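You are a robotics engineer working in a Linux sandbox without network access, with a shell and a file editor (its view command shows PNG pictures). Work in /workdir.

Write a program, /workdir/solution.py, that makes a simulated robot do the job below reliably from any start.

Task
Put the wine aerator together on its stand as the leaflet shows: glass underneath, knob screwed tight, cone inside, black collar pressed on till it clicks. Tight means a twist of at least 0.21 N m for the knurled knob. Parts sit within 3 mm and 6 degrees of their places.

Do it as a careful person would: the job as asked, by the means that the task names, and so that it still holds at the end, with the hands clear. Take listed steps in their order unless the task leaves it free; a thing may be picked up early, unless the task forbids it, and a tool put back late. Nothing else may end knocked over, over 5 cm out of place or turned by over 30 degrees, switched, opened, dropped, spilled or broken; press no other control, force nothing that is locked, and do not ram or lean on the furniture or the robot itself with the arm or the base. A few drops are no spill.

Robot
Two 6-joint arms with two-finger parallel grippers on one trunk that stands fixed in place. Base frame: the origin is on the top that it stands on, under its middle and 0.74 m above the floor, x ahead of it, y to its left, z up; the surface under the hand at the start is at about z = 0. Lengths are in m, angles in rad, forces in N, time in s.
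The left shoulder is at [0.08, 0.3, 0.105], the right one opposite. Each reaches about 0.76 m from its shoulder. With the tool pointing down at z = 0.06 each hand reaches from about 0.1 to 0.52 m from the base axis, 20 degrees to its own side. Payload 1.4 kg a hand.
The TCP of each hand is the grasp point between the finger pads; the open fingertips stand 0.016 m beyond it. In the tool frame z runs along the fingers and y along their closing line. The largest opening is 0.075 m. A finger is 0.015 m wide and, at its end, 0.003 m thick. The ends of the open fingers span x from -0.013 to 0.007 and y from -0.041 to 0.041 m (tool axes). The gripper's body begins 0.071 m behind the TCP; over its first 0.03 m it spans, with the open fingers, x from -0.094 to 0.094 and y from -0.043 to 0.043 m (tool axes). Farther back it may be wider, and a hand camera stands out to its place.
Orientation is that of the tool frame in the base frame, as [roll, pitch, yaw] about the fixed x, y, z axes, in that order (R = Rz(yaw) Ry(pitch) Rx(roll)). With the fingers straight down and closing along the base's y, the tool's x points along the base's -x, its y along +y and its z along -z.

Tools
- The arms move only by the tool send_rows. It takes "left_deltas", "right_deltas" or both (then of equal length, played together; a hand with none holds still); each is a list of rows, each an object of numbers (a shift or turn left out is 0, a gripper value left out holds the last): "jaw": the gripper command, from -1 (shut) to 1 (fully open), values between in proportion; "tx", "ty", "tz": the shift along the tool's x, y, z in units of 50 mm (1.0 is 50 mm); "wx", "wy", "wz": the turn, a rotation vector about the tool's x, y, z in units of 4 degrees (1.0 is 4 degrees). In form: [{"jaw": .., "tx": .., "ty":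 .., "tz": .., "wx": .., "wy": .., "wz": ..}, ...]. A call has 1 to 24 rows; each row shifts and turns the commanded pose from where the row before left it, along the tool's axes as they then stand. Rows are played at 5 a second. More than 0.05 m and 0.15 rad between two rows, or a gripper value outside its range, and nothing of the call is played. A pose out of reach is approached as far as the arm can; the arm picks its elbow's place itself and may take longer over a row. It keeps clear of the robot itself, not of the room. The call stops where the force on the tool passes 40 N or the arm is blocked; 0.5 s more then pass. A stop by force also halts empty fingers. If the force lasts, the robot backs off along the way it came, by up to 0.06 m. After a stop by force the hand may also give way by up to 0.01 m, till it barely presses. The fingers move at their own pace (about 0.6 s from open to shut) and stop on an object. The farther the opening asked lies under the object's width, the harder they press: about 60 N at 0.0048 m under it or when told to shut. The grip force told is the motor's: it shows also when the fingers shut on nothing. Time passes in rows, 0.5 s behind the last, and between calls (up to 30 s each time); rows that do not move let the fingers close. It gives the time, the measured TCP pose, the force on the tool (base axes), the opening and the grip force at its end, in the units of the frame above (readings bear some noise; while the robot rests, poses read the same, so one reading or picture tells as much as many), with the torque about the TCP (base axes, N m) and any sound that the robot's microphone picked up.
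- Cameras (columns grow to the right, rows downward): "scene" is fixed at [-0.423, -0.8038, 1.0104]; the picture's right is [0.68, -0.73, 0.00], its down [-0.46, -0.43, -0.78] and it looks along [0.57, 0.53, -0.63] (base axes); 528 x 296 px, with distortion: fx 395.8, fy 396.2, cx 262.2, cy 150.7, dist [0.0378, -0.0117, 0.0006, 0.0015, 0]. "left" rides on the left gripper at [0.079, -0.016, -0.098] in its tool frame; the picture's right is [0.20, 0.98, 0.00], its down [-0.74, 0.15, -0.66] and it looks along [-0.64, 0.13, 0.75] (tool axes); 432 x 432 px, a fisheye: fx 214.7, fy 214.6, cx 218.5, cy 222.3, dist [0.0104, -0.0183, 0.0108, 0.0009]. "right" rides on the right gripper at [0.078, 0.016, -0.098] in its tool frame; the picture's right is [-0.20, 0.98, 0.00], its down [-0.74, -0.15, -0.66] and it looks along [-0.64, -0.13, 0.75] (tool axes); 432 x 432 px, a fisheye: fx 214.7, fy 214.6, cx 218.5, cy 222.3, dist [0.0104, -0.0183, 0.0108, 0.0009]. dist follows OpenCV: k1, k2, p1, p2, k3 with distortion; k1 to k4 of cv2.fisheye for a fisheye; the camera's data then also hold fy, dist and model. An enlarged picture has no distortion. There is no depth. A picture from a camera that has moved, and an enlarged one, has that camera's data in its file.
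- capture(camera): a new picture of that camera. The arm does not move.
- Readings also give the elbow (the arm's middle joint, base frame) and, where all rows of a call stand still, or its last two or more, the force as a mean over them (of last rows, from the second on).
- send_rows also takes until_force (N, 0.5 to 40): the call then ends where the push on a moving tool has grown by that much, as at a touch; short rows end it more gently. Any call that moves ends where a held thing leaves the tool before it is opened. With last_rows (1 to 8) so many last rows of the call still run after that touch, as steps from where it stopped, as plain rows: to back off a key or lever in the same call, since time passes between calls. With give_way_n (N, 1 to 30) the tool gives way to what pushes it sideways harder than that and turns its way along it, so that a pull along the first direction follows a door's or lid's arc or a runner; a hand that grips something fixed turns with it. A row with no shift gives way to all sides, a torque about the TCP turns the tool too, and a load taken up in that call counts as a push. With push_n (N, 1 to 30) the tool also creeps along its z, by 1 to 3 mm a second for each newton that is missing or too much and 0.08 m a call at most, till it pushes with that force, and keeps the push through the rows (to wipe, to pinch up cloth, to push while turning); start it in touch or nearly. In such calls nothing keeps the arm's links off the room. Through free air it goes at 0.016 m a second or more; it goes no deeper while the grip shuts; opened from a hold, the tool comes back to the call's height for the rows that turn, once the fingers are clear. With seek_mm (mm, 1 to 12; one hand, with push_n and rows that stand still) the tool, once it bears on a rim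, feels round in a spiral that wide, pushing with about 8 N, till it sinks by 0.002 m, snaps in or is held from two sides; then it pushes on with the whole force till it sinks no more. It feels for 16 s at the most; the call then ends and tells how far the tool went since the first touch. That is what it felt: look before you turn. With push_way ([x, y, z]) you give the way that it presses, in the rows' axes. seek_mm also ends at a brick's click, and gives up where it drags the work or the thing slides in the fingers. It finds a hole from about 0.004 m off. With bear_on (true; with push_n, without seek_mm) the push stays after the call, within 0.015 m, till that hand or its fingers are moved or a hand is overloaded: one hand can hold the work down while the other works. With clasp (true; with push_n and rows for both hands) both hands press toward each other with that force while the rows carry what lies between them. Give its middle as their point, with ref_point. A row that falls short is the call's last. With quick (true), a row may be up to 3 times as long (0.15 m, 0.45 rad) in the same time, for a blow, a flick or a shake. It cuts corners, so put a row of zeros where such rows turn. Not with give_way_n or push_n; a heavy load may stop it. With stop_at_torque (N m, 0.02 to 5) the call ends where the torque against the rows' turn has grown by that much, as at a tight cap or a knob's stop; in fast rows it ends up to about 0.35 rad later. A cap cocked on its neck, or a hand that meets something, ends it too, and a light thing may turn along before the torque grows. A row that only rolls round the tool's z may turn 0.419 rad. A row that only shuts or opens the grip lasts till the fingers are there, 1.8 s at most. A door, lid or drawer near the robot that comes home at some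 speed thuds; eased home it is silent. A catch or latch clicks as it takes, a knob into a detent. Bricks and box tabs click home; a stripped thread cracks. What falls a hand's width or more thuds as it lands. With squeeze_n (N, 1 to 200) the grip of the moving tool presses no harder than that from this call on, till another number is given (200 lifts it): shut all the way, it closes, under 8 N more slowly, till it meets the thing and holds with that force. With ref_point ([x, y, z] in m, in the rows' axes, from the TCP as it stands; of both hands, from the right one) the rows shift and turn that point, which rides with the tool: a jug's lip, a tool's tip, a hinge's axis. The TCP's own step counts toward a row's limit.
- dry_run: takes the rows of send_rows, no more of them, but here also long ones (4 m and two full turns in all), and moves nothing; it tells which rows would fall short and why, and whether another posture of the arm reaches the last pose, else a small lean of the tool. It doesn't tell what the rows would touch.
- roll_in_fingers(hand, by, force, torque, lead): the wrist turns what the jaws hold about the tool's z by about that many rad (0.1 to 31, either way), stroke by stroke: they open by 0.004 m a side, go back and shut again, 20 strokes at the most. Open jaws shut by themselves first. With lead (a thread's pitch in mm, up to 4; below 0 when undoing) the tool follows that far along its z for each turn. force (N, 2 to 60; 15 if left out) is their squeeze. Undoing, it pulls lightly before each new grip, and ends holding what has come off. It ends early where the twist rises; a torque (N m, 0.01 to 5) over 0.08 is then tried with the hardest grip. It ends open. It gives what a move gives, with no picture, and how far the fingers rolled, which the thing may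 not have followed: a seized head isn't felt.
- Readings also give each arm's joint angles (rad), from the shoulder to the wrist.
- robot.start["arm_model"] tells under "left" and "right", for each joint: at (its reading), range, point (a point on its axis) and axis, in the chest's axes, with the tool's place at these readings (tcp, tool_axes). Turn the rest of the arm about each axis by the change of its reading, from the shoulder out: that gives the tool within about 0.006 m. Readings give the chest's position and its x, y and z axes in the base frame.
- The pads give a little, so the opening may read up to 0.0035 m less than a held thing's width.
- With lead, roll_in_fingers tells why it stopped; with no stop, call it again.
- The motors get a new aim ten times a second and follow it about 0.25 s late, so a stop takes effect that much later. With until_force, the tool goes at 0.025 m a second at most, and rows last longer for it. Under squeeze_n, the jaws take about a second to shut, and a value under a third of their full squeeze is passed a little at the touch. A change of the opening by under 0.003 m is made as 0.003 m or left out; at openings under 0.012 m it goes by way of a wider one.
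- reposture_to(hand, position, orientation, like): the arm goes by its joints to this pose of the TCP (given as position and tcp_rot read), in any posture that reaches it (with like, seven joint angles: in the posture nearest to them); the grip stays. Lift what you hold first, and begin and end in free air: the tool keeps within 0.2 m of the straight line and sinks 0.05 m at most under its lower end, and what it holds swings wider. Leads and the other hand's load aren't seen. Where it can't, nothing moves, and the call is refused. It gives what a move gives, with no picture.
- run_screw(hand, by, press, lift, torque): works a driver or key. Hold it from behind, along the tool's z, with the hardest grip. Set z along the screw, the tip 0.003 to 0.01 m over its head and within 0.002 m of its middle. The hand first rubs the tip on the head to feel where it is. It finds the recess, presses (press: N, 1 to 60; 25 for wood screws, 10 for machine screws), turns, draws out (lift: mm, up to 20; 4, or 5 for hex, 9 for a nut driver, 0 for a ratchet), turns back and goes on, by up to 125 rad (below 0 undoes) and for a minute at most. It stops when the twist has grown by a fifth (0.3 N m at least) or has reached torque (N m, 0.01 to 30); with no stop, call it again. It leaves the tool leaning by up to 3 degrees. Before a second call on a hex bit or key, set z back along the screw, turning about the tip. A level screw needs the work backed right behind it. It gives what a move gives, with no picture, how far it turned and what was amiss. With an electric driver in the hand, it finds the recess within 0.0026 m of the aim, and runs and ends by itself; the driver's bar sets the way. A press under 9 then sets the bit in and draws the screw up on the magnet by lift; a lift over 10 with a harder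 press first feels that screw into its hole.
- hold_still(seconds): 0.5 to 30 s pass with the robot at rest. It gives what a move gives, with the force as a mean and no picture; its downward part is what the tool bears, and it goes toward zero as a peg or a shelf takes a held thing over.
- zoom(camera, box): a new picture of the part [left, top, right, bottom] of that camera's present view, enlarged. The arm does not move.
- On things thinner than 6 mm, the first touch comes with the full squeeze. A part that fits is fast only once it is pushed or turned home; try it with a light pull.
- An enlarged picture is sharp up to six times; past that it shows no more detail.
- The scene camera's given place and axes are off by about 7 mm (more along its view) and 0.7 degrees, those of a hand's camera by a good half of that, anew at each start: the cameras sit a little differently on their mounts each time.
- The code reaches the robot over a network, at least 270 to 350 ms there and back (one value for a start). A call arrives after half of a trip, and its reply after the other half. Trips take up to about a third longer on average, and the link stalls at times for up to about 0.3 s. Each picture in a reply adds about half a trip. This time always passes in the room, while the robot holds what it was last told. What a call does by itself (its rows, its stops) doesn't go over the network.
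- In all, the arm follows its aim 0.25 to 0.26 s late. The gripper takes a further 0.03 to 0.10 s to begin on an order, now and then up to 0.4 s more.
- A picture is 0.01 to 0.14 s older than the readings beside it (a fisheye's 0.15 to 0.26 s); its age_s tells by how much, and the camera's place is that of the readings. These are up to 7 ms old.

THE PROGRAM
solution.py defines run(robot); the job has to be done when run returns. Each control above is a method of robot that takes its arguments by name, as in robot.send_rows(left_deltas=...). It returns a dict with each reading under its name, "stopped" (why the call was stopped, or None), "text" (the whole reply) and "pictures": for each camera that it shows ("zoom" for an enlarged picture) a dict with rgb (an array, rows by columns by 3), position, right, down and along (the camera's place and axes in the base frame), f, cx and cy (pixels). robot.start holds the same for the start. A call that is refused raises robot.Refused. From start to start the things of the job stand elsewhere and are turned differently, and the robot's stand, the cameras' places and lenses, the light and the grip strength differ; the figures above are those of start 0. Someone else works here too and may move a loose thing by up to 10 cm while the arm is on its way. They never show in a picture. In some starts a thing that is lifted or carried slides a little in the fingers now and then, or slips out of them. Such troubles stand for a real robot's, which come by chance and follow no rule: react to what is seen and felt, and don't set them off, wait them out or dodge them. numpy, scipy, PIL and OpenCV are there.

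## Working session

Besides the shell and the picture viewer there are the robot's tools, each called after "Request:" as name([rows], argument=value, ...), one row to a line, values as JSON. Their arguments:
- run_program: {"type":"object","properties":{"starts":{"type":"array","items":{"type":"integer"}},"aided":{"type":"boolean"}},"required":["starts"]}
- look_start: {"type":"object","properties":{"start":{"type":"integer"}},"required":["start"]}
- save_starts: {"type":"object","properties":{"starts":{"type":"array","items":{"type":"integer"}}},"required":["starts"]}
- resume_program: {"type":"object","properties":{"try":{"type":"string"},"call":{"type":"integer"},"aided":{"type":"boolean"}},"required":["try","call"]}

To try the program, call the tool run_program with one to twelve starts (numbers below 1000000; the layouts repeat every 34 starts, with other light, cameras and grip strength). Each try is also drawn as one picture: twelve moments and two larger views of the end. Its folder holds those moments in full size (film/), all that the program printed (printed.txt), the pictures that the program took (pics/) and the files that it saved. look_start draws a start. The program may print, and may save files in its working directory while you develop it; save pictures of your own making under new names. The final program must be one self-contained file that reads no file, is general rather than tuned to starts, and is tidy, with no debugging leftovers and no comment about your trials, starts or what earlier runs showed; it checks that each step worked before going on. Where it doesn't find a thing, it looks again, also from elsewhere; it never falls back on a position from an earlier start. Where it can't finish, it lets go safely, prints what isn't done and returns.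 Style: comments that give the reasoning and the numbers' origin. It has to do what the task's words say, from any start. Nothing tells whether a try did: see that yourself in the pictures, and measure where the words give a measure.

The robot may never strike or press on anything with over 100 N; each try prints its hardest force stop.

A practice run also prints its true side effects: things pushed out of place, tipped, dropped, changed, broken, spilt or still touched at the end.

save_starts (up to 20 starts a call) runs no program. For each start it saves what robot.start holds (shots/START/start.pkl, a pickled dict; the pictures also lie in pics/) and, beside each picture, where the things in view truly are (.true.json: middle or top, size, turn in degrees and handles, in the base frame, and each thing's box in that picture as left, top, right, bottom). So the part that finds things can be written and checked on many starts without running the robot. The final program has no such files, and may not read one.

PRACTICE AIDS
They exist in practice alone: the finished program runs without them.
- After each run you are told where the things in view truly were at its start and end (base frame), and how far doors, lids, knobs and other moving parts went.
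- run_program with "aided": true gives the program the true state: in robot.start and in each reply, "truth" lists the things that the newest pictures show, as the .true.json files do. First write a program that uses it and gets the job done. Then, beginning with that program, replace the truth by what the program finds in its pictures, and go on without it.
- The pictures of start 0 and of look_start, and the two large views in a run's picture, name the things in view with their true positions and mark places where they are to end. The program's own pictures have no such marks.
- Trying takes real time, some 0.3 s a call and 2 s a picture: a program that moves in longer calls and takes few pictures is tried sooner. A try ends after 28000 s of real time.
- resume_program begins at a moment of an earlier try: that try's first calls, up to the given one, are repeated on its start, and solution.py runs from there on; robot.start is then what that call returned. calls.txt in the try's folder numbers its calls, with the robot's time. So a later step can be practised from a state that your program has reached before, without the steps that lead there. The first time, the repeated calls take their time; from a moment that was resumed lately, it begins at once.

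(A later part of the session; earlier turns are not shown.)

```bash
cd /workdir && cat src/plan.py
```

```text
@dataclasses.dataclass
class Grip:
    """A way to hold a part."""
    hand: str
    tool: np.ndarray   # the tool's pose in the part's frame
    width: float
    cost: float = 0.0

    @property
    def opening(self):
        """Coming in, the jaws leave 9 mm a side for what is not known of the part's place."""
        return min(self.width + 0.018, 0.075)

    @property
    def parting(self):
        """Letting go, 6 mm a side will do, and 4 mm on the cone's stem."""
        return min(self.width + (0.012 if self.width > 0.015 else 0.008), 0.075)


@dataclasses.dataclass
class Visit:
    """How a hand comes to a part, or leaves it, at one place."""
    cost: float
    grip: Grip
    spin: np.ndarray = None   # a turn about the part's axis under which it looks the same
    way: np.ndarray = None    # from the grip to where the open jaws are clear of it


@dataclasses.dataclass
class Plan:
    """How to take a part and set it down: in its seat, or at a spot on the table."""
    cost: float
    take: Visit = None
    give: Visit = None
    spot: np.ndarray = None


def cheapest(options):
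    return min((option for option in options if np.isfinite(option.cost)), key=lambda option: option.cost, default=None)


def spins(name):
    n = STEPS[name].ways or 36
    return turn(2, np.arange(n) * 2 * np.pi / n)


def grips(name, steep=False):
    """The jaws close across the part's axis and lean about their closing line.

    With a positive lean the camera is low and sees under the part; about 30 degrees is best for that, and for the
    wrist's reach over the stand. Steep leans are for a part that lies on its side."""
    step = STEPS[name]
    leans = (-55, -42, -30, -18, -5, 10, 20, 28, 36, 43, 48, 53, 60) + ((-85, -70, 68, 76, 88) if steep else ())
    for k, (bite, width, turns) in enumerate(step.bites):
        for a, lean, hand in itertools.product(np.radians(turns), leans, SIDE):
            tool = shift(*np.array(bite) / 1000) @ turn(2, a) @ turn(1, np.pi - np.radians(lean)) @ shift(z=-step.pad / 1000)
            yield Grip(hand, tool, width / 1000, 0.4 * k + abs(np.sin(a)) + abs(lean - 30) / 60)


def moved_by(T, way):
    return pose(p=way) @ T


def push_bias(hand, q, point, force):
    """By how much the soft joints' aim has to lead for the tool to bear straight down at a point."""
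    return joint_twists(hand, q).T @ np.r_[-force * UP, np.cross(point, -force * UP)] / STIFFNESS


def outside(hull, P):
    """How far points lie outside a convex outline on the table."""
    return (P[..., :2] @ hull.equations[:, :2].T + hull.equations[:, 2]).max(-1)


class Planner:
    """Finds grips and paths that are in reach and keep clear of all that the belief holds."""

    def __init__(self, belief):
        self.belief = belief
        self.rest = {hand: belief.joints[hand] for hand in SIDE}
        around = np.array([unit(v) for v in itertools.product((-1, 0, 1), repeat=2)])
        robot = np.vstack([MAST_BALLS[:, :4], *(np.column_stack(arm_balls(hand, self.rest[hand], 0.075)[:2]) for hand in SIDE)])
        plates = [(0.06 + x, 0.3 * s + y) for x in (-0.035, 0.035) for y in (-0.1, 0.1) for s in (1, -1)]
        self.free = ConvexHull(np.vstack([(robot[:, None, :2] + robot[:, None, 3:] * around).reshape(-1, 2), plates]))
        self.table = None

    def map_room(self):
        """Walls may be near, but none runs between the robot and the things; between the things there is table."""
        things = self.things()
        feet = {name: apply(T, SHAPES[name].skin)[:, :2] for name, T in things.items()}
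        self.free = ConvexHull(np.vstack([self.free.points, *feet.values()]))
        self.table = ConvexHull(np.vstack([*feet.values(), [(0.06, -0.2), (0.06, 0.2)]]))

    def solve(self, hand, T):
        """The joints as they are to read for a true tool pose, and their margin to the limits."""
        q, margin = ik(hand, T)
        q = q - self.belief.correction(hand)
        return q, np.minimum(margin + 0.03, np.minimum(q - Q_LOW, Q_HIGH - q).min(-1))

    def things(self, without=()):
        b = self.belief
        return {name: b.pose(name) for name in SHAPES if name in b.local and name not in without and b.parent[name] not in SIDE}

    def clearance(self, hand, Q, opening, things, other_joints, load=None):
        """For each row of joints: the least room beyond the wanted air, up to 0.03 m, and the reach out of known space."""
        P, radii, air = arm_balls(hand, Q + self.belief.correction(hand), opening, load)
        gap = P[..., 2].copy()
        need = radii + air
        for name, T in things.items():
            shape = SHAPES[name]
            near = np.linalg.norm(P - apply(T, shape.middle), axis=-1) < shape.radius + need + 0.03
            if near.any():
                gap[near] = np.minimum(gap[near], shape.distance(apply(inv(T), P[near])) - (0.015 if name == "leaflet" else 0))
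        other = OTHER[hand]
        centres, r, _ = arm_balls(other, other_joints, 0.075)
        fixed = np.vstack([MAST_BALLS[:12, :4], FOOT_BALLS[other][:, :4], np.c_[centres, r + 0.02][r > 0.01]])
        big = radii > 0.0025
        gap[:, big] = np.minimum(gap[:, big], Balls(fixed[:, :3], fixed[:, 3]).distance(P[:, big]))
        own = len(UPPER_BALLS) + len(FORE_BALLS)
        gap[:, own:] = np.minimum(gap[:, own:], Balls(FOOT_BALLS[hand][:, :3], FOOT_BALLS[hand][:, 3]).distance(P[:, own:]))
        for k in range(len(UPPER_BALLS)):
            gap[:, own + 2:] = np.minimum(gap[:, own + 2:], np.linalg.norm(P[:, own + 2:] - P[:, k:k + 1], axis=-1) - radii[k])
        return np.minimum((gap - need).min(-1), 0.03), np.maximum(outside(self.free, P[:, big]) + radii[big], 0).max(-1)

    def cost(self, hand, stations, opening, things):
        """What speaks against each of several series of tool poses; infinite where one is out of reach or collides."""
        Q, margin = self.solve(hand, stations)
        margin = margin.min(0)
        cost = 3 * np.maximum(0.3 - margin, 0) + 0.5 * abs(Q[0, :, 4]) + 0.15 * abs(Q[0, :, 5])
        cost[margin < 0.05] = np.inf
        room, over = np.ones(len(cost)), np.zeros(len(cost))
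        for rows in Q:
            ok = np.isfinite(cost)
            if not ok.any():
                break
            r, o = self.clearance(hand, rows[ok], opening, things, self.rest[OTHER[hand]])
            room[ok], over[ok] = np.minimum(room[ok], r), np.maximum(over[ok], o)
            cost[(room < 0) | (over > 0.12)] = np.inf
        return cost + 100 * np.maximum(0.004 - room, 0) + 12 * over

    def visit(self, name, grip, T, rise, opening, turns=None, extra=None):
        """The best way to have the part at pose T in this grip, with room to raise it and for the open jaws to come or go.

        The jaws come along their own line; where the arm lacks the reach for that, from above or level."""
        turns = spins(name) if turns is None else turns
        tool = T @ turns @ grip.tool
        things = {**self.things(), name: T}
        cost = self.cost(grip.hand, np.array([moved_by(tool, u * rise * UP) for u in (0, 0.5, 1)]), opening, things)
        cost += 0 if extra is None else extra(tool)
        best = np.argsort(cost)[:min(8, np.isfinite(cost).sum())]
        back = -tool[best, :3, 2]
        options = []
        for k, way in enumerate((back, 0.7 * unit(0.2 * back + UP), unit(back * [1, 1, 0.25]))):
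            stations = np.array([moved_by(tool[best], u * STAND_OFF * way) for u in (0.3, 0.6, 1)])
            total = grip.cost + cost[best] + 0.5 * self.cost(grip.hand, stations, opening, things) + 0.5 * k
            options += [Visit(c, grip, turns[i], STAND_OFF * w) for c, i, w in zip(total, best, way)]
        return cheapest(options) or Visit(np.inf, grip)

    def rise(self, name):
        """How far a part is lifted straight up; from a seat it has to come all the way out."""
        return 0.03 if self.belief.parent[name] is None else STEPS[name].depth / 1000 + HOVER

    def take(self, name, grip):
        return self.visit(name, grip, self.belief.pose(name), self.rise(name), grip.opening)

    def give(self, name, grip):
        """How to set a part into its seat, with the seat's mouth in the camera's view and, for the collar, room to press."""
        step = STEPS[name]
        T = self.belief.pose(step.on) @ seat_of(name)
        mouth = T[:3, 3] + step.depth / 1000 * UP

        def extra(tool):
            ray = unit(apply(inv(moved_by(tool, (step.depth / 1000 + 0.004) * UP) @ MOUNT[grip.hand]), mouth[None])[:, 0])
            cost = 10 * np.maximum(np.arccos(ray[:, 2]) - 0.7, 0)
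            if name == "collar":
                Q = self.solve(grip.hand, tool)[0]
                Q = Q + [push_bias(grip.hand, q, mouth, PRESS) for q in Q]
                cost += 20 * np.maximum(0.05 - np.minimum(Q - Q_LOW, Q_HIGH - Q).min(-1), 0)
            return cost

        return self.visit(name, grip, T, step.depth / 1000 + HOVER, grip.parting, extra=extra)

    def relay(self, name, takes, gives, later):
        """A free place on the table where one grip can set the part down and another can take it up again later."""
        shape, things = SHAPES[name], {**later.things([name]), **self.things([name])}
        rests = RESTS[name][:2 if name == "column" else 1]
        rng = np.random.default_rng(0)
        kind = rng.integers(len(rests), size=4000)
        poses = pose(p=rng.uniform([0.05, -0.7, 0], [0.6, 0.7, 0], (4000, 3))) @ turn(2, rng.uniform(0, 2 * np.pi, 4000)) @ rests[kind]
        P = apply(poses, shape.skin)
        robot = np.vstack([MAST_BALLS[:2], *FOOT_BALLS.values()])
        room = np.min([Balls(robot[:, :3], robot[:, 3] + 0.05).distance(P), *(SHAPES[n].distance(apply(inv(T), P)) for n, T in things.items())], (0, 2))
        good = np.nonzero((room > 0.03) & (outside(self.table, P).max(1) < 0))[0][:500 if STEPS[name].ways else 80]
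        # Stood on end, the column tips at 7 degrees: that is the last choice.
        poses, total, chosen = poses[good], 8 * np.maximum(0.08 - room[good], 0) + 7 * kind[good], []
        for planner, visits in ((self, takes), (later, gives))[:2 if gives else 1]:
            visits = [v for hand in SIDE for v in sorted((v for v in visits if v.grip.hand == hand), key=lambda v: v.cost)[:12]]
            costs, things = [], planner.things([name])
            for v in visits:
                tool = (poses[:, None] @ spins(name)[::1 if STEPS[name].ways else 2] @ v.grip.tool).reshape(-1, 4, 4)
                stations = np.array([tool, moved_by(tool, 0.03 * UP), moved_by(tool, -STAND_OFF * tool[:, :3, 2])])
                costs.append(v.cost + planner.cost(v.grip.hand, stations, v.grip.opening, things).reshape(len(poses), -1).min(1))
            total = total + np.min(costs, 0)
            chosen.append([visits[i] for i in np.argmin(costs, 0)])
        for i in np.argsort(total)[:min(10, np.isfinite(total).sum())]:
            give = self.visit(name, chosen[0][i].grip, poses[i], 0.03, chosen[0][i].grip.opening)
            if np.isfinite(give.cost):
                return Plan(total[i] + 3, chosen[0][i], give, poses[i])
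        return Plan(np.inf)

    def takes(self, name):
        lying = self.belief.pose(name)[2, 2] < 0.7
        return [take for grip in grips(name, lying or name == "column") if np.isfinite((take := self.take(name, grip)).cost)]

    def gives(self, name):
        return [give for grip in grips(name, name == "column") if np.isfinite((give := self.give(name, grip)).cost)]

    def direct(self, name, takes):
        return cheapest(Plan(take.cost + give.cost, take, give) for take in takes for give in [self.give(name, take.grip)])

    def plan(self, name, held=None):
        """How to bring a part to its seat; by way of the table, where no one grip serves well at both ends."""
        takes = [Visit(0, held)] if held else self.takes(name)
        plans = [self.direct(name, takes) or Plan(np.inf)]
        if plans[0].cost > 9 and takes and (gives := self.gives(name)):
            plans.append(self.relay(name, takes, gives, self))
        return cheapest(plans)

    def rescue(self, name):
        """How to move a part now, if the growing stand would bar the way to it by the time of its step."""
        later = copy.copy(self)
        later.belief = copy.deepcopy(self.belief)
        for other in itertools.takewhile(name.__ne__, STEPS):
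            later.belief.put(other, STEPS[other].on, seat_of(other), spread(0, 0))
        costs = [min((take.cost for take in planner.takes(name)), default=np.inf) for planner in (self, later)]
        if costs[1] > costs[0] + 1.5 and (gives := later.gives(name)):
            return cheapest([self.relay(name, self.takes(name), gives, later)])
        return None

    def strokes(self):
        """The grip, the arrival and half the arc for turning the knob; 100 degrees at most, for the wrist's sake."""
        step = np.radians(5)
        turns, things = turn(2, np.arange(72) * step), self.things()
        options = []
        for grip in grips("knob"):
            ends = [self.belief.pose("column") @ shift(z=z) for z in (KNOB_HOME, seat_of("knob")[2, 3])]
            cost = self.cost(grip.hand, np.array([T @ turns @ grip.tool for T in ends]), grip.parting, {n: T for n, T in things.items() if n != "knob"})
            for half in (10, 8, 6, 4, 3):
                worst = np.max([np.roll(cost, k) for k in range(-half, half + 1)], 0)
                if np.isfinite(worst.min()):
                    visit = self.visit("knob", grip, ends[1], 0, grip.opening, turns[[worst.argmin()]])
                    visit.cost, visit.half = visit.cost + worst.min() + 16 / half, half * step
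                    options.append(visit)
        return cheapest(options)

    def choose_rest(self, hand):
        """A high pose for the idle arm, far from the stand and inside the space that is known to be free."""
        Q = np.array([[yaw, *bend, 0, 0] for yaw in np.radians(np.arange(-60, 91, 15)) for bend in ((-0.15, 1.25, 1.2), (-0.15, 0.85, 1.3))])
        room, over = self.clearance(hand, Q, 0.075, self.things(), self.rest[OTHER[hand]])
        P = arm_balls(hand, Q, 0.075)[0][:, len(UPPER_BALLS):]
        far = np.linalg.norm(P - self.belief.pose("base")[:3, 3] - 0.25 * UP, axis=-1).min(1)
        cost = 100 * (0.03 - room) + 12 * over + 5 * np.maximum(0.4 - far, 0) + 0.2 * abs(Q[:, 0]) - 0.3 * Q[:, 2]
        self.rest[hand] = Q[cost.argmin()]

    def path(self, hand, start, goal, opening, load=None):
        """Joint waypoints from start to goal, or None: the shortest way through a net of poses, its legs checked as needed.

        The net is first made of raised and drawn-in poses over both ends, then also of random ones near these."""
        things, other = self.things(), self.belief.joints[OTHER[hand]]
        ends = np.array([start, goal])
        room, over = self.clearance(hand, ends, opening, things, other, load)

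        def vias(q):
            T = fk(hand, q)
            inward = np.r_[[0.06, 0.3 * SIDE[hand]] - T[:2, 3], 0]
            moves = [z * UP + pull * unit(inward) for z in (0.03, 0.07, 0.13, 0.22, 0.32) for pull in (0, np.linalg.norm(inward) - 0.27)]
            return [*ik(hand, moved_by(T, moves))[0], [q[0], -0.15, 1.25, 1.2, 0, 0], [q[0], -0.15, 0.85, 1.3, 0, 0]]

        def allowed(Q, most, limit):
            """The room asked for grows from what there is at the ends to the most on the way."""
            away = np.linalg.norm(fk(hand, Q)[:, None, :3, 3] - fk(hand, ends)[:, :3, 3], axis=-1)
            wanted = np.minimum((np.minimum(room, 0.004) - 0.003 + 7 * most * away).min(1), most)
            have, out = self.clearance(hand, Q, opening, things, other, load)
            return (have >= wanted) & (out < over.max() + limit)

        rng = np.random.default_rng(0)
        seeds = np.array([*ends, *vias(start), *vias(goal)])
        for extra, most, limit in ((0, 0.02, 0.02), (0, 0.02, 0.06), (120, 0.015, 0.06), (200, 0.006, 0.15)):
            nodes = seeds[rng.integers(len(seeds), size=extra)] + rng.normal(size=(extra, 6)) * rng.uniform(0.05, 0.4, (extra, 1))
            nodes = np.clip(np.vstack([seeds[2:], nodes]), Q_LOW + 0.06, Q_HIGH - 0.06)
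            nodes = np.vstack([ends, nodes[allowed(nodes, most, limit)]])
            tips = fk(hand, nodes)[:, :3, 3]
            length = np.linalg.norm(tips - tips[:, None], axis=-1) + 0.05 * abs(nodes - nodes[:, None]).sum(-1) + 0.03
            checked = set()
            for _ in range(600):
                before = dijkstra(length, indices=1, return_predecessors=True)[1]
                if before[0] < 0:
                    break
                way = [0]
                while way[-1] != 1:
                    way.append(before[way[-1]])
                legs = [leg for leg in zip(way, way[1:]) if leg not in checked]
                if not legs:
                    return nodes[way]
                i, j = legs[-1] if legs[-1][1] == 1 else legs[0]
                if allowed(np.linspace(nodes[i], nodes[j], 2 + int(abs(nodes[i] - nodes[j]).max() / 0.04)), most, limit).all():
                    checked |= {(i, j), (j, i)}
                else:
                    length[i, j] = length[j, i] = np.inf
        return None
```

```bash
cd /workdir && cat src/rig.py src/find.py
```

```text
class Trouble(Exception):
    """A step did not go as planned; the job takes stock and goes on from what it then sees."""


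class Rig:
    """The robot's arms and cameras, tied to the belief."""

    def __init__(self, robot):
        self.robot, self.belief, self.opening, self.heard = robot, Belief(), {}, ""
        self.read(robot.start)
        self.planner = Planner(self.belief)
        self.aim = {hand: read_pose(robot.start, hand) for hand in SIDE}
        self.lens = {camera: View(picture) for camera, picture in robot.start["pictures"].items()}
        T = self.lens["scene"].T
        self.belief.put("scene camera", None, T, spread(np.array([7, 7, 14]), 0.7))
        for hand in SIDE:
            self.belief.put(hand + " camera", hand, MOUNT[hand], spread(3.5, 0.35))

    def read(self, reply):
        self.reply = reply
        for hand in SIDE:
            q, finer = read_joints(reply, hand), ik(hand, read_pose(reply, hand))[0]
            self.belief.moved(hand, finer if abs(finer - q).max() < 0.02 else q)
            self.opening[hand] = reply[hand + "_gripper_width"]

    def call(self, control, **arguments):
        try:
            reply = getattr(self.robot, control)(**arguments)
        except self.robot.Refused as refusal:
            raise Trouble(f"{control} was refused: {refusal}")
        self.heard += "".join(row for row in reply["text"].splitlines() if row.startswith("heard"))
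        return reply

    def held(self, hand):
        return next((name for name in PARTS if self.belief.parent.get(name) == hand), None)

    # ---- moving

    def send(self, hand, rows, **options):
        for i in range(0, len(rows), 24):
            self.read(self.call("send_rows", **{hand + "_deltas": rows[i:i + 24]}, **options))
            if self.reply["stopped"]:
                self.aim[hand] = read_pose(self.reply, hand)
                raise Trouble(f"the {hand} arm stopped: {self.reply['stopped']}")

    def play(self, hand, Q):
        """Command these joint readings one after the other, as rows of at most 0.035 m and 0.12 rad."""
        rows = []
        for goal in fk(hand, Q):
            for T in line(self.aim[hand], goal, 0.035, 0.12):
                D = inv(self.aim[hand]) @ T
                steps = np.r_[D[:3, 3] / 0.05, rotvec(D[:3, :3]) / np.radians(4)]
                rows.append(dict(zip(("tx", "ty", "tz", "wx", "wy", "wz"), steps.tolist())))
                self.aim[hand] = T
        self.send(hand, rows)

    def jaws(self, hand, opening, squeeze=200):
        self.send(hand, [{"jaw": float(np.clip(opening / 0.0375 - 1, -1, 1))}], squeeze_n=squeeze)

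    def shaken(self, hand, Q, swing=0.9):
        """Joint waypoints with a tremble that lifts the joints' friction, dying away at the last one."""
        reach = np.linalg.norm(fk(hand, Q[-1])[:2, 3] - [0.06, 0.3 * SIDE[hand]])
        band = np.array([0.005, 0.002 + 0.031 * reach, -0.0115, 0.012, 0.010, 0.0085])
        size = np.r_[np.full(len(Q) - 1, swing), np.linspace(1.85, 0.4, 12), 0]
        Q = np.vstack([Q, np.tile(Q[-1], (12, 1))])
        return Q + (size * (-1) ** np.arange(len(Q)))[:, None] * band

    def anchor(self, hand):
        """At rest in free air the tool hangs where its command puts it, so the reading tells the command's sag."""
        now = read_pose(self.reply, hand)
        d = between(self.aim[hand], now)
        self.aim[hand] = nudge(self.aim[hand], d * (0.4 if np.linalg.norm(d[:3]) < 0.002 else 0.8), self.aim[hand][:3, 3])

    def ease(self, hand, T, step=0.008, free=True, bias=0):
        """Go straight to a true tool pose, to about half a millimetre."""
        q = np.clip(self.planner.solve(hand, T)[0], Q_LOW + 0.02, Q_HIGH - 0.02)
        if np.linalg.norm(between(fk(hand, q + self.belief.correction(hand)), T)[:3]) > 0.02:
            raise Trouble(f"a pose is out of the {hand} arm's reach")
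        self.play(hand, self.shaken(hand, ik(hand, line(self.aim[hand], fk(hand, q + bias), step, 0.05))[0]))
        if free:
            self.anchor(hand)

    def travel(self, hand, q):
        """Go round everything to these joint readings."""
        name = self.held(hand)
        load = None if name is None else balls((apply(self.belief.local[name], SHAPES[name].skin), 3, 4))
        way = self.planner.path(hand, self.belief.joints[hand], q, self.opening[hand], load)
        if way is None:
            raise Trouble(f"the {hand} arm finds no free path")
        Q = []
        for a, b in zip(way, way[1:]):
            tips = fk(hand, np.linspace(a, b, 9))[:, :3, 3]
            n = int(max(np.linalg.norm(np.diff(tips, axis=0), axis=1).sum() / 0.022, abs(b - a).max() / 0.07)) + 2
            u = np.linspace(0, 1, n + 1)[1:, None]
            Q += [*(a + (b - a) * (u - 0.6 * np.sin(2 * np.pi * u) / (2 * np.pi))), b]
        self.play(hand, np.vstack([Q, self.shaken(hand, q[None])]))
        self.anchor(hand)

    # ---- looking

    def blank(self, camera):
        """The camera's view as it is believed to stand, without a new picture."""
        view = copy.copy(self.lens[camera])
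        view.T = self.belief.pose(camera + " camera")
        view.camera = camera
        return view

    def picture(self, camera, P=None):
        """A new picture, enlarged so that it just holds the points P if they are given."""
        view = self.blank(camera)
        box = None if P is None else view.box(P)
        if box is None:
            picture = self.call("capture", camera=camera)["pictures"][camera]
        else:
            picture = self.call("zoom", camera=camera, box=box)["pictures"]["zoom"]
        new = View(picture)
        new.T, new.camera = view.T, camera
        return new

    def screens(self, camera, name):
        """What may hide a thing from a camera: shape, pose and slack."""
        b = self.belief
        found = [(SHAPES[other], b.pose(other), -0.0003) for other in SHAPES if other in b.local and other != name]
        rough = [MAST_BALLS[:, :4], *(foot[:, :4] for foot in FOOT_BALLS.values())]
        for hand in SIDE:
            found.append((gripper(round(self.opening[hand] * 1000)), b.pose(hand), 0.0006 if hand == camera else 0.002))
            if hand != camera:
                centres, radii, _ = arm_balls(hand, b.joints[hand] + b.correction(hand), self.opening[hand])
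                rough.append(np.c_[centres, radii][radii > 0.015])
        rough = np.vstack(rough)
        return found + [(Balls(rough[:, :3], rough[:, 3]), np.eye(4), 0.0)]

    def measure(self, view, name, shape=None):
        """Fit a thing in a picture and, if the fit is good and agrees with the belief, learn from it."""
        frame = view.camera + " camera"
        view.T = self.belief.pose(frame)
        T0, D = self.belief.seen_from(name, frame)
        screens = self.screens(view.camera, name) if shape is None else ()
        shape = shape or SHAPES[name]
        E = outline(view, shape, T0, screens)
        if len(E) < 25:
            return None
        floor = fit_floor(view, apply(T0, E[:, :3]), T0[:3, 3]) * (5 if name == "glass" else 1)
        cov = D @ self.belief.P @ D.T + floor + spread(0.3, 0.3)
        T, H, quality = locate(view, shape, T0, cov, screens)
        x, info = between(T0, T), np.linalg.inv(cov)
        self.note(view, name, T0, T, quality, x @ info @ x, len(E), cov)
        if quality < GOOD_FIT or x @ info @ x > 30:
            return False
        soften = np.linalg.inv(np.eye(6) + H @ floor)
        self.belief.learn(D, soften @ H, soften @ (H + info) @ x)
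        return True

    def note(self, *a):
        pass

    def look(self, camera, names, P=None):
        """Measure things in one picture of the points P, or of the first thing as a whole."""
        view = self.blank(camera)
        T = self.belief.pose(names[0])
        if P is None:
            E = outline(view, SHAPES[names[0]], T, self.screens(camera, names[0]), 2.0 if camera in SIDE else 0.7)
            if len(E) < 12:
                return dict.fromkeys(names)
            P = apply(T, E[:, :3])
        doubt = self.belief.doubt(names[0], camera + " camera")[:3, :3]
        margin = 0.005 + 2.5 * np.sqrt(np.trace(doubt) / 2)
        view = self.picture(camera, (P[:, None] + margin * np.vstack([np.eye(3), -np.eye(3)])).reshape(-1, 3))
        return {name: self.measure(view, name) for name in names}

    def find_fingers(self, hand):
        """The open fingers in a hand's picture tell how its camera sits on the mount."""
        shape = gripper(round(self.opening[hand] * 1000), True)
        view = self.blank(hand)
        self.measure(view, hand, shape)

    def say(self, *a):
        pass

class Finder(Rig):

    def __init__(self, robot):
        super().__init__(robot)
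        self.lost = {}

    def nudged(self, name, mm):
        """Allow that a thing on the table has been pushed a little."""
        if self.belief.parent[name] is None:
            self.belief.loosen(name, on_table(self.belief.pose(name), mm, mm * (name == "base" or name in ("column", "arm")), 0))

    def lose(self, name):
        """Strike a thing and all on it from the belief, and note where it was last."""
        b = self.belief
        for other in [other for other, parent in b.parent.items() if parent == name]:
            self.lose(other)
        self.lost[name] = b.pose(name)[:3, 3]
        b.forget(name)

    def confirm(self, camera, names, P=None, needed=False):
        """Measure things where they are believed to be; one that is not there is sought close by, else given up as lost."""
        b = self.belief
        names = list(dict.fromkeys(names))
        for name, seen in self.look(camera, names, P).items():
            if seen is False or (seen is None and needed and name == names[0]):
                kept = b.P.copy()
                self.nudged(b.root(name), 5)
                if b.parent[name] is not None:
                    b.loosen(name, play_of(name, 4, 6))
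                if not self.look(camera, [name])[name]:
                    b.P = kept
                    if not self.look("scene", [name])[name]:
                        self.lose(name)
                        raise Trouble(f"the {name} is not where it was")
```

```bash
cd /workdir && cat src/job.py; cat exp/harness.py exp/e12.py exp/util.py mk.sh
```

```text
def ring(T, radius, low, high):
    return apply(T, [(x * radius, y * radius, z) for x, y in ((1, 0), (-1, 0), (0, 1), (0, -1)) for z in (low, high)])


class Job(Finder):
    """The steps of the leaflet, each checked before the next."""

    def __init__(self, robot):
        super().__init__(robot)
        self.done, self.grip = [], {}

    # ---- taking and leaving

    def to_rest(self, hand):
        if abs(self.belief.joints[hand] - self.planner.rest[hand]).max() > 0.1:
            self.travel(hand, self.planner.rest[hand])

    def grasps(self, hand):
        """The pads give, so the opening reads up to 3.5 mm under the part's width."""
        return -0.005 < self.opening[hand] - self.grip[hand].width < 0.003

    def withdraw(self, visit):
        hand = visit.grip.hand
        self.jaws(hand, visit.grip.parting)
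        self.belief.relax(hand)
        self.ease(hand, moved_by(self.belief.pose(hand), visit.way))

    @contextlib.contextmanager
    def close_quarters(self, visit, rise):
        """On trouble among the parts, get clear the way the hand came: straight up with a part, else with open jaws."""
        hand = visit.grip.hand
        try:
            yield
        except Trouble:
            self.check_hold(hand)
            if self.held(hand):
                self.belief.relax(hand)
                self.ease(hand, moved_by(self.belief.pose(hand), rise * UP), 0.004)
            else:
                self.withdraw(visit)
            raise

    def check_hold(self, hand):
        name = self.held(hand)
        if name and not self.grasps(hand):
            self.lose(name)

    def reach(self, name, visit):
        """Bring the open jaws round a part, looking at it three times or more on the way in."""
        hand, b = visit.grip.hand, self.belief

        def tool(back=0):
            return moved_by(b.pose(name) @ visit.spin @ visit.grip.tool, back * visit.way)

        self.to_rest(OTHER[hand])
        self.jaws(hand, visit.grip.opening)
        self.travel(hand, self.planner.solve(hand, tool(1))[0])
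        self.nudged(b.root(name), 2)
        self.confirm(hand, [name, b.root(name)], needed=True)
        self.ease(hand, tool(0.55))
        with self.close_quarters(visit, 0):
            self.confirm(hand, [name])
            for _ in range(3):
                self.ease(hand, tool())
                self.confirm(hand, [name])
                if np.linalg.norm(between(b.pose(hand), tool())[:3]) < 0.0013:
                    break

    def shut(self, name, grip, squeeze):
        self.grip[grip.hand] = grip
        self.jaws(grip.hand, 0, squeeze)
        if not self.grasps(grip.hand):
            raise Trouble(f"the fingers shut to {self.opening[grip.hand] * 1000:.0f} mm on the {name}")

    def pick(self, name, visit):
        hand, b = visit.grip.hand, self.belief
        rise = self.planner.rise(name)
        self.reach(name, visit)
        with self.close_quarters(visit, 0):
            self.shut(name, visit.grip, STEPS[name].squeeze)
            b.put(name, hand, inv(visit.grip.tool), play_of(name, 1.3, 2.0))
            self.ease(hand, moved_by(b.pose(hand), rise * UP), 0.004)
        self.confirm(hand, [name])

    def carry(self, name, T):
        """Bring the held part to about this pose, and see how it sits in the fingers there."""
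        b = self.belief
        hand = b.parent[name]
        self.to_rest(OTHER[hand])
        self.travel(hand, self.planner.solve(hand, T @ inv(b.local[name]))[0])
        b.loosen(name, play_of(name, 1, 1.5))
        self.confirm(hand, [name])

    def set_down(self, name, visit, spot):
        """Leave the held part on the table; 1 mm of overshoot makes sure that it touches."""
        hand, b = visit.grip.hand, self.belief
        self.carry(name, moved_by(spot @ visit.spin, 0.03 * UP))
        with self.close_quarters(visit, 0.03):
            for height in (0.008, -0.001):
                self.ease(hand, moved_by(spot @ visit.spin, height * UP) @ inv(b.local[name]), 0.003, free=height > 0)
        b.put(name, None, spot, on_table(spot, 2.5, 2))
        self.withdraw(visit)
        self.confirm(hand, [name], needed=True)

    # ---- fitting

    def seat_view(self, name, hand):
        """Measure the held part against the mouth of its seat."""
        b, step = self.belief, STEPS[name]
        mouth = b.pose(step.on) @ seat_of(name) @ shift(z=(step.depth - step.free) / 1000)
        b.loosen(name, play_of(name, 0.3, 0.4))
        self.confirm(hand, [step.on, name], ring(mouth, min(SHAPES[name].high[1] + 0.008, 0.04), -0.02, 0.03))

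    def line_up(self, name, hand, goal, height):
        """Let the held part hang that high over its seat. The chamfers take up 2 mm or more; half of that is allowed."""
        b = self.belief
        for _ in range(5):
            self.ease(hand, goal(height) @ inv(b.local[name]), 0.004)
            self.seat_view(name, hand)
            off = between(b.pose(name), goal(height))
            self.say("line up", name, (off[:3] * 1000).round(1), np.degrees(off[3:]).round(1))
            if np.linalg.norm(off[:2]) < 0.001 and abs(off[2]) < 0.003 and np.linalg.norm(off[3:]) < 0.015:
                return
        if np.linalg.norm(off[:2]) > 0.002 or np.linalg.norm(off[3:]) > 0.04:
            raise Trouble(f"the {name} can't be lined up with its seat")

    def lower(self, name, hand, goal, mouth):
        """Lower the part for as long as it is seen to follow, and give the height that it has got to."""
        b = self.belief
        for height in (*np.arange(mouth - 0.006, 0.003, -0.014), 0):
            self.ease(hand, goal(height) @ inv(b.local[name]), 0.002, free=False)
            b.relax(hand, 0.008)
            self.seat_view(name, hand)
            off = between(goal(0), b.pose(name))
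            b.relax(hand)
            self.say("down", name, round(height * 1000, 1), (off[:3] * 1000).round(1), np.degrees(off[3:]).round(1))
            if off[2] > height + 0.004:
                break
        return off[2]

    def fit(self, name, visit):
        """Set the held part into its seat and let go."""
        hand, b, step = visit.grip.hand, self.belief, STEPS[name]
        depth, mouth = step.depth / 1000, (step.depth - step.free) / 1000

        def goal(height):
            return b.pose(step.on) @ seat_of(name) @ shift(z=height) @ visit.spin

        self.carry(name, goal(depth + HOVER))
        self.nudged("base", 1)
        for thing in dict.fromkeys(("base", step.on)):
            self.confirm(hand, [thing])
        self.look("scene", [step.on, name])
        with self.close_quarters(visit, depth + 0.004):
            for height in dict.fromkeys((depth + 0.004, mouth + 0.004)):
                self.line_up(name, hand, goal, height)
            height = self.lower(name, hand, goal, mouth)
            # Once it is 4 mm in, the seat guides it and its weight takes it home.
            if height > mouth - min(0.004, mouth / 2):
                raise Trouble(f"the {name} stands on the rim of its seat")
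            if name == "collar":
                self.press(hand)
            self.ease(hand, b.pose(hand), free=False)
        b.put(name, step.on, seat_of(name), play_of(name, [0.7, 0.7, 2], [1, 1, 2.5]))
        self.withdraw(visit)
        self.confirm(hand, [name, step.on], needed=True)

    def seated(self, name):
        """Whether a part is in its place, to two thirds of the 3 mm and 6 degrees that are allowed."""
        b = self.belief
        if b.parent[name] != STEPS[name].on:
            return False
        off = between(seat_of(name), b.local[name])
        if name == "knob":
            off[2] -= np.clip(off[2], KNOB_HOME - seat_of(name)[2, 3], 0)
        self.say("seated?", name, (off[:3] * 1000).round(1), np.degrees(off[3:]).round(1))
        return np.linalg.norm(off[:3]) < 0.0022 and np.linalg.norm(off[3:5 + bool(STEPS[name].ways)]) < np.radians(4)

    def press(self, hand):
        """Bear down on the gripped collar, harder by 4 N at a time, until it is heard to snap."""
        T, mouth = self.belief.pose(hand), apply(self.belief.pose("collar"), 0.02 * UP)
        q = self.planner.solve(hand, T)[0]
        for force in range(4, PRESS + 1, 4):
            if "snap" in self.heard:
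                break
            self.ease(hand, T, 0.004, False, push_bias(hand, q, mouth, force))
            self.say("press", force, self.reply[hand + "_wrist_force"], self.heard)
        self.ease(hand, T, 0.004, False)

    def press_again(self):
        visit = cheapest(self.planner.gives("collar"))
        if visit is None:
            raise Trouble("no grip can press the collar")
        self.reach("collar", visit)
        with self.close_quarters(visit, 0):
            self.shut("collar", visit.grip, STEPS["collar"].squeeze)
            self.press(visit.grip.hand)
        self.withdraw(visit)
        if "snap" not in self.heard:
            raise Trouble("the collar has not clicked")

    def tighten(self):
        """Turn the knob clockwise, stroke by stroke, until it holds the twist TIGHT after a fresh grip."""
        b, visit = self.belief, self.planner.strokes()
        if visit is None:
            raise Trouble("no grip can turn the knob")
        hand = visit.grip.hand

        def tool(angle):
            return b.pose("column") @ shift(z=b.local["knob"][2, 3]) @ visit.spin @ turn(2, angle) @ visit.grip.tool

        def swing(start, end):
            angles = np.linspace(start, end, 2 + int(abs(end - start) / 0.13))[1:]
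            self.play(hand, self.shaken(hand, self.planner.solve(hand, np.array([tool(a) for a in angles]))[0]))

        def centre():
            self.anchor(hand)
            self.nudged("base", 0.5)
            b.loosen("knob", spread([0, 0, 0.3], 0))
            self.confirm(hand, ["knob", "arm", "column"], ring(b.pose("knob"), 0.03, -0.04, 0.025))

        self.reach("knob", visit)
        angle, firm = 0, 0
        with self.close_quarters(visit, 0):
            # The stud's free 7 mm take 5.4 turns; a third more strokes than that are allowed.
            for _ in range(int(1.35 * 5.4 * np.pi / visit.half) + 4):
                self.jaws(hand, visit.grip.parting)
                centre()
                swing(angle, visit.half)
                centre()
                if np.linalg.norm(between(b.pose(hand), tool(visit.half))[:2]) > 0.0008:
                    self.ease(hand, tool(visit.half))
                # A light grip slips before the stand is dragged round. The last turn is felt in steps of 10 degrees.
                near = b.local["knob"][2, 3] < KNOB_HOME + 0.7 * PITCH or firm
                self.shut("knob", visit.grip, 200 if near else 22)
                stops = np.linspace(visit.half, -visit.half, 1 + int(2 * visit.half / 0.17) if near else 2)
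                for start, angle in zip(stops, stops[1:]):
                    swing(start, angle)
                    twist = self.reply[hand + "_wrist_torque"][2]
                    if near and twist >= TIGHT:
                        break
                self.say("stroke", near, round(b.local["knob"][2, 3] * 1000, 1), round(np.degrees(angle)), twist)
                if near and twist >= TIGHT and b.local["knob"][2, 3] < KNOB_HOME + PITCH:
                    firm += 1
                    if firm == 2:
                        break
                else:
                    b.local["knob"] = shift(z=-PITCH * (visit.half - angle) / (2 * np.pi)) @ b.local["knob"]
            else:
                raise Trouble("the knob does not get tight")
        self.withdraw(visit)
        b.put("arm", "column", seat_of("arm"), play_of("arm", 0.3, [0.4, 0.4, 1.5]))
        self.nudged("base", 2)
        self.confirm(hand, ["base", "arm", "knob"])

    # ---- the whole job

    def move(self, name, plan):
        if self.belief.parent[name] not in SIDE:
            self.pick(name, plan.take)
        if plan.spot is None:
            self.fit(name, plan.give)
        else:
            self.set_down(name, plan.give, plan.spot)

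    def advance(self, name):
        """Do the next thing that a step needs."""
        b = self.belief
        if not self.seated(name):
            hand = b.parent[name]
            plan = self.planner.plan(name, self.grip[hand] if hand in SIDE else None)
            if plan is None:
                raise Trouble(f"no way is found to bring the {name} to its place")
            self.say("plan", name, round(plan.cost, 1), plan.take.grip.hand, plan.spot is not None)
            self.move(name, plan)
            return
        if name == "knob":
            self.tighten()
        if name == "collar" and "snap" not in self.heard:
            self.press_again()
        self.done.append(name)

    def work(self):
        self.survey()
        for name in list(STEPS)[3:]:
            if plan := self.planner.rescue(name):
                self.move(name, plan)
        troubles = 0
        for _ in range(60):
            todo = [name for name in STEPS if name not in self.done]
            if not todo or troubles > 12:
                break
            try:
                if troubles:
                    self.find_lost()
                self.advance(todo[0])
            except Trouble as trouble:
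                troubles += 1
                print(f"Trouble with the {todo[0]}: {trouble}")
                for hand in SIDE:
                    self.check_hold(hand)
        for hand in SIDE:
            self.to_rest(hand)
import pickle,time,traceback,os
class Spy:
    """counts calls, keeps the last truth"""
    def __init__(s,robot,n=0): s.robot=robot; s.start=robot.start; s.Refused=robot.Refused; s.n=n; s.truth=tru(robot.start); s.clock=robot.start['clock']; s.job=None; s.fresh=set(s.truth); s.was_held=set(); s.last=None
    def __getattr__(s,k):
        f=getattr(s.robot,k)
        def g(**a):
            s.n+=1; r=f(**a); t=tru(r); s.clock=r.get('clock',s.clock); s.last=r
            if k!='send_rows': s.fresh=set(t)
            for n,v in t.items():
                o=s.truth.get(n); held=s.job is not None and s.job.belief.parent.get(n) in SIDE
                if o and not held and n not in s.was_held and (np.linalg.norm(np.subtract(v['centre'],o['centre']))>.0035 or abs(v['tilt']-o['tilt'])>5) and n!='knob':
                    print('   MOVED',s.n,n,o['centre'],'->',v['centre'],o['yaw'],v['yaw'],'tilt',v['tilt'])
                s.was_held=(set(s.was_held)-{n})|({n} if held else set())
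            s.truth.update(t)
            if k=='send_rows':
                extra=[l for l in r['text'].split('\n') if not l.startswith(('left_','right_','clock','chest','left joints allow','right joints allow'))]
                if any(extra): print('   TEXT',s.n,' | '.join(extra)[:300])
            return r
        return g
def dev(base):
  class Dev(base):
    fits=[]
    def say(s,*a): print('%3d %4.0fs cpu%4.0f'%(s.robot.n,s.robot.clock,time.process_time()),*a,flush=True)
    def note(s,view,name,T0,T,q,m,n,cov=None):
        t=s.robot.truth.get(name); e=''
        if t: e=(1000*(apply(T,SHAPES[name].middle)-t['centre'])).round(0)
        print('      fit%d@%d %s %s q=%.2f m=%.1f n=%d move'%(len(s.fits),s.robot.n,view.camera,name,q,m,n),err(T0,T),'vs truth',e)
        s.fits.append(dict(view={k:getattr(view,k) for k in ('T','f','c','model','dist','size','camera')},name=name,T0=T0,T=T,q=q,m=m,n=n,cov=cov,call=s.robot.n,truth=dict(s.robot.truth),
            things={k:s.belief.pose(k) for k in SHAPES if k in s.belief.local},parent=dict(s.belief.parent),hands={h:(s.belief.pose(h),s.opening[h],s.belief.joints[h]+s.belief.correction(h)) for h in SIDE}))
    def dump(s): pickle.dump(s.fits,open('fits.pkl','wb'))
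    def advance(s,name):
        s.checkpoint(); super().advance(name)
    def checkpoint(s):
        def plain(v):
            if isinstance(v,View): return ('View',{a:getattr(v,a) for a in ('rgb','T','f','c','model','dist','size')})
            if isinstance(v,Grip): return ('Grip',v.__dict__)
            if isinstance(v,dict): return {k:plain(x) for k,x in v.items()}
            return v
        p=s.planner
        d=dict(belief=s.belief.__dict__,planner=dict(rest=p.rest,free=p.free.points,table=p.table.points),truth=s.robot.truth,
               more=plain({k:v for k,v in s.__dict__.items() if k not in ('belief','planner','robot','reply')}))
        pickle.dump(d,open('ck_%d.pkl'%s.robot.n,'wb')); s.dump()
  return Dev
def restore(cls,robot,run,n):
    d=pickle.load(open(f'/workdir/runs/{run}/ck_{n}.pkl','rb')); s=cls.__new__(cls); s.robot=Spy(robot,n); s.robot.job=s; s.robot.truth={**d['truth'],**s.robot.truth}
    s.belief=Belief(); s.belief.__dict__.update(d['belief'])
    def full(v):
        if isinstance(v,tuple) and len(v)==2 and v[0]=='View': o=View.__new__(View); o.__dict__.update(v[1]); return o
        if isinstance(v,tuple) and len(v)==2 and v[0]=='Grip': return Grip(**v[1])
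        if isinstance(v,dict): return {k:full(x) for k,x in v.items()}
        return v
    s.__dict__.update(full(d['more'])); s.planner=p=Planner(s.belief); p.rest=d['planner']['rest']; p.free=ConvexHull(d['planner']['free']); p.table=ConvexHull(d['planner']['table'])
    s.reply=robot.start
    return s
class Aided:
    """finds things by the truth"""
    def from_truth(j,n):
        T=truth_pose(j.robot.truth[n],n); j.belief.put(n,None,T,on_table(T,8,3 if n in('base','leaflet','column','arm') else 0))
    def survey(j):
        for n in j.robot.truth: j.from_truth(n)
        for h in SIDE: j.find_fingers(h)
        for n in ('base','column','body','arm','collar','dish','sieve','cone','knob','glass','leaflet'):
            if n in j.belief.local: j.look('scene',[n])
        for h in SIDE:
            v=j.blank(h)
            for n in ('base','arm','body','collar','column','dish'):
                if n in j.belief.local: j.measure(v,n)
        j.planner.map_room()
        for h in SIDE: j.planner.choose_rest(h)
        if len(j.robot.truth)<11:
            for h in SIDE: j.to_rest(h); j.picture(h)
            j.picture('scene')
            for n in j.robot.truth:
                if n not in j.belief.local: j.from_truth(n)
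            j.planner.map_room()
    def find_lost(j):
        if not j.lost: return
        for c in ('scene','left','right'): j.picture(c)
        for n in [n for n in SHAPES if n in j.lost]:
            t=j.robot.truth[n]; print('   LOST',n,'last',j.lost.pop(n).round(3),t)
            if n!='base' and np.linalg.norm(apply(j.belief.pose(STEPS[n].on)@seat_of(n),SHAPES[n].middle)-t['centre'])<.012 if n in STEPS and STEPS[n].on in j.belief.local else False:
                j.belief.put(n,STEPS[n].on,seat_of(n),play_of(n,2,2))
            elif t['foot_top_z'][0]>.004 or (t['tilt']>5 and n!='column'): raise RuntimeError('tumbled')
            else: j.from_truth(n); j.look('scene',[n])

def logged(f):
    """run f with all prints going to log.txt; print only a digest"""
    import sys,io
    out=sys.stdout; sys.stdout=open('log.txt','w',buffering=1)
    try: f()
    except Exception: traceback.print_exc(file=sys.stdout)
    sys.stdout.close(); sys.stdout=out
    L=open('log.txt').read().split('\n')
    print('\n'.join(l[:130] for l in [l for l in L[:-3] if l.startswith(('Trouble',))][:4]+L[-3:]))
def run(robot):
    class J(Aided,Job): pass
    def f():
        j=dev(J)(Spy(robot)); j.robot.job=j
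        try: j.work()
        finally: j.say('DONE',j.done); j.dump()
    logged(f)
np.set_printoptions(precision=4,suppress=True,linewidth=170)
def err(A,B):
    return np.r_[1000*(B[:3,3]-A[:3,3]),np.degrees(rotvec(B[:3,:3]@A[:3,:3].T))].round(1)
SHORT={'slate base':'base','drip dish':'dish','small tasting glass':'glass','square column':'column','wooden arm':'arm','knurled knob':'knob','aerator body':'body','spreader cone':'cone','pouring collar':'collar','sediment sieve':'sieve','wine aerator leaflet':'leaflet'}
def tru(r): return {SHORT.get(t['name'],t['name']):t for t in r.get('truth') or []}
def truth_pose(t,name):
    s=SHAPES[name]; R=turn(2,np.radians(t['yaw']))
    if name=='column' and t['tilt']>45: R=R@turn(1,-np.pi/2)
    return pose(p=t['centre'])@R@pose(p=-s.middle)
#!/bin/bash
# usage: mk.sh [exp files...]  -> solution.py (core + dev files)
cat src/{kin,cam,shape,parts,body,spec,fit,belief,plan,rig,find,job}.py "$@" > solution.py
```

```bash
cd /workdir && for s in 0 2 4 5 6; do echo == $s; grep -E "stroke|Trouble" runs/029_start$s/log.txt | tail -14 | cut -c1-150; done; echo == 3; grep -E "stroke|Trouble" runs/029_start3/log.txt | head -70 | tail -50 | cut -c1-120
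```

```text
== 0
425 1169s cpu  52 stroke True 145.6 -40 0.42
436 1197s cpu  53 stroke True 145.6 20 0.42
Trouble with the cone: the cone stands on the rim of its seat
Trouble with the cone: the cone stands on the rim of its seat
Trouble with the cone: the cone stands on the rim of its seat
Trouble with the cone: the cone stands on the rim of its seat
Trouble with the cone: the cone stands on the rim of its seat
Trouble with the cone: the cone stands on the rim of its seat
Trouble with the cone: the cone stands on the rim of its seat
Trouble with the cone: the cone stands on the rim of its seat
Trouble with the cone: the cone stands on the rim of its seat
Trouble with the cone: the cone stands on the rim of its seat
Trouble with the cone: the cone stands on the rim of its seat
Trouble with the cone: the cone stands on the rim of its seat
== 2
321  836s cpu  54 stroke 0 149.1 -50 0.0
329  857s cpu  55 stroke 0 148.7 -50 -0.01
338  882s cpu  56 stroke 0 148.4 -50 -0.01
346  903s cpu  57 stroke 0 148.1 -50 0.01
355  929s cpu  57 stroke 0 147.7 -50 0.0
364  954s cpu  58 stroke 0 147.4 -50 -0.02
380 1003s cpu  59 stroke True 147.0 -50 -0.01
396 1052s cpu  60 stroke True 146.7 -50 0.03
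412 1101s cpu  60 stroke True 146.3 -50 -0.02
429 1154s cpu  61 stroke True 146.0 -50 0.01
445 1203s cpu  62 stroke True 145.6 -50 0.02
461 1252s cpu  63 stroke True 145.3 -40 0.42
478 1305s cpu  64 stroke True 145.1 -50 0.24
Trouble with the knob: the arm is not where it was
== 4
422 1110s cpu  56 stroke True 146.4 -20 0.39
Trouble with the cone: the cone stands on the rim of its seat
Trouble with the cone: the cone stands on the rim of its seat
Trouble with the cone: the cone stands on the rim of its seat
Trouble with the cone: the cone stands on the rim of its seat
Trouble with the cone: the cone stands on the rim of its seat
Trouble with the cone: the cone stands on the rim of its seat
Trouble with the cone: the cone stands on the rim of its seat
Trouble with the cone: the cone can't be lined up with its seat
Trouble with the cone: the cone stands on the rim of its seat
Trouble with the cone: the cone stands on the rim of its seat
Trouble with the cone: the cone can't be lined up with its seat
Trouble with the cone: the cone can't be lined up with its seat
Trouble with the cone: the cone stands on the rim of its seat
== 5
411  988s cpu  60 stroke 0 147.9 -50 -0.01
420 1012s cpu  60 stroke 0 147.4 -50 -0.01
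436 1061s cpu  61 stroke True 147.1 -50 0.05
452 1110s cpu  62 stroke True 146.8 -50 0.0
468 1159s cpu  62 stroke True 146.4 -50 0.0
485 1211s cpu  63 stroke True 146.1 -50 -0.02
501 1260s cpu  64 stroke True 145.8 -40 0.38
510 1283s cpu  64 stroke True 145.7 30 0.43
Trouble with the cone: the cone stands on the rim of its seat
Trouble with the cone: the cone stands on the rim of its seat
Trouble with the collar: the body is not where it was
Trouble with the collar: the collar can't be lined up with its seat
Trouble with the collar: the body is not where it was
Trouble with the collar: the body is not where it was
== 6
468 1246s cpu  64 stroke True 144.9 30 0.4
Trouble with the collar: the collar stands on the rim of its seat
Trouble with the collar: the collar stands on the rim of its seat
Trouble with the collar: the collar stands on the rim of its seat
Trouble with the collar: the collar stands on the rim of its seat
Trouble with the collar: the collar stands on the rim of its seat
Trouble with the collar: the collar stands on the rim of its seat
Trouble with the collar: the collar stands on the rim of its seat
Trouble with the collar: the collar stands on the rim of its seat
Trouble with the collar: the collar stands on the rim of its seat
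Trouble with the collar: the collar stands on the rim of its seat
Trouble with the collar: the collar stands on the rim of its seat
Trouble with the collar: the collar stands on the rim of its seat
Trouble with the collar: the collar stands on the rim of its seat
== 3
395 1023s cpu  64 stroke 0 150.5 -50 0.02
403 1044s cpu  64 stroke 0 150.1 -50 -0.03
412 1069s cpu  65 stroke 0 149.8 -50 0.0
421 1095s cpu  65 stroke 0 149.6 -50 0.05
430 1121s cpu  66 stroke 0 149.3 -50 0.06
439 1146s cpu  66 stroke 0 149.0 -50 0.11
448 1172s cpu  67 stroke 0 149.0 -50 0.08
456 1194s cpu  68 stroke 0 148.6 -50 0.05
465 1220s cpu  68 stroke 0 148.9 -50 0.06
474 1245s cpu  69 stroke 0 148.9 -50 0.11
483 1270s cpu  70 stroke 0 149.0 -50 0.12
492 1297s cpu  71 stroke 0 149.0 -50 0.12
501 1323s cpu  71 stroke 0 149.0 -50 0.15
Trouble with the knob: the knob does not get tight
521 1374s cpu  73 stroke 0 148.7 -30 0.11
529 1392s cpu  74 stroke 0 148.6 -30 0.07
538 1414s cpu  75 stroke 0 148.5 -30 0.12
547 1436s cpu  76 stroke 0 148.7 -30 0.16
555 1455s cpu  76 stroke 0 148.5 -30 0.12
564 1476s cpu  77 stroke 0 148.5 -30 0.15
573 1498s cpu  78 stroke 0 148.6 -30 0.14
582 1520s cpu  78 stroke 0 148.5 -30 0.13
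591 1542s cpu  79 stroke 0 148.7 -30 0.18
599 1562s cpu  80 stroke 0 148.6 -30 0.13
607 1580s cpu  81 stroke 0 148.6 -30 0.13
616 1602s cpu  82 stroke 0 148.5 -30 0.19
625 1623s cpu  82 stroke 0 148.6 -30 0.2
634 1645s cpu  83 stroke 0 148.6 -30 0.2
643 1667s cpu  84 stroke 0 148.6 -30 0.16
652 1688s cpu  84 stroke 0 148.6 -30 0.21
661 1711s cpu  85 stroke 0 148.8 -30 0.18
670 1732s cpu  86 stroke 0 148.6 -30 0.15
679 1754s cpu  86 stroke 0 148.5 -30 0.17
688 1776s cpu  87 stroke 0 148.7 -30 0.21
697 1799s cpu  87 stroke 0 148.6 -30 0.19
706 1821s cpu  88 stroke 0 148.6 -30 0.17
715 1844s cpu  89 stroke 0 148.6 -30 0.15
724 1866s cpu  90 stroke 0 148.6 -30 0.19
733 1890s cpu  90 stroke 0 148.6 -30 0.24
742 1911s cpu  91 stroke 0 148.8 -30 0.18
751 1935s cpu  92 stroke 0 148.8 -30 0.25
760 1957s cpu  93 stroke 0 148.8 -30 0.14
769 1979s cpu  94 stroke 0 148.6 -30 0.11
778 2001s cpu  94 stroke 0 148.7 -30 0.18
787 2023s cpu  95 stroke 0 148.6 -30 0.22
795 2041s cpu  95 stroke 0 148.6 -30 0.2
804 2063s cpu  96 stroke 0 148.8 -30 0.18
813 2086s cpu  97 stroke 0 148.8 -30 0.14
822 2108s cpu  97 stroke 0 148.8 -30 0.21
831 2131s cpu  98 stroke 0 148.6 -30 0.2
```

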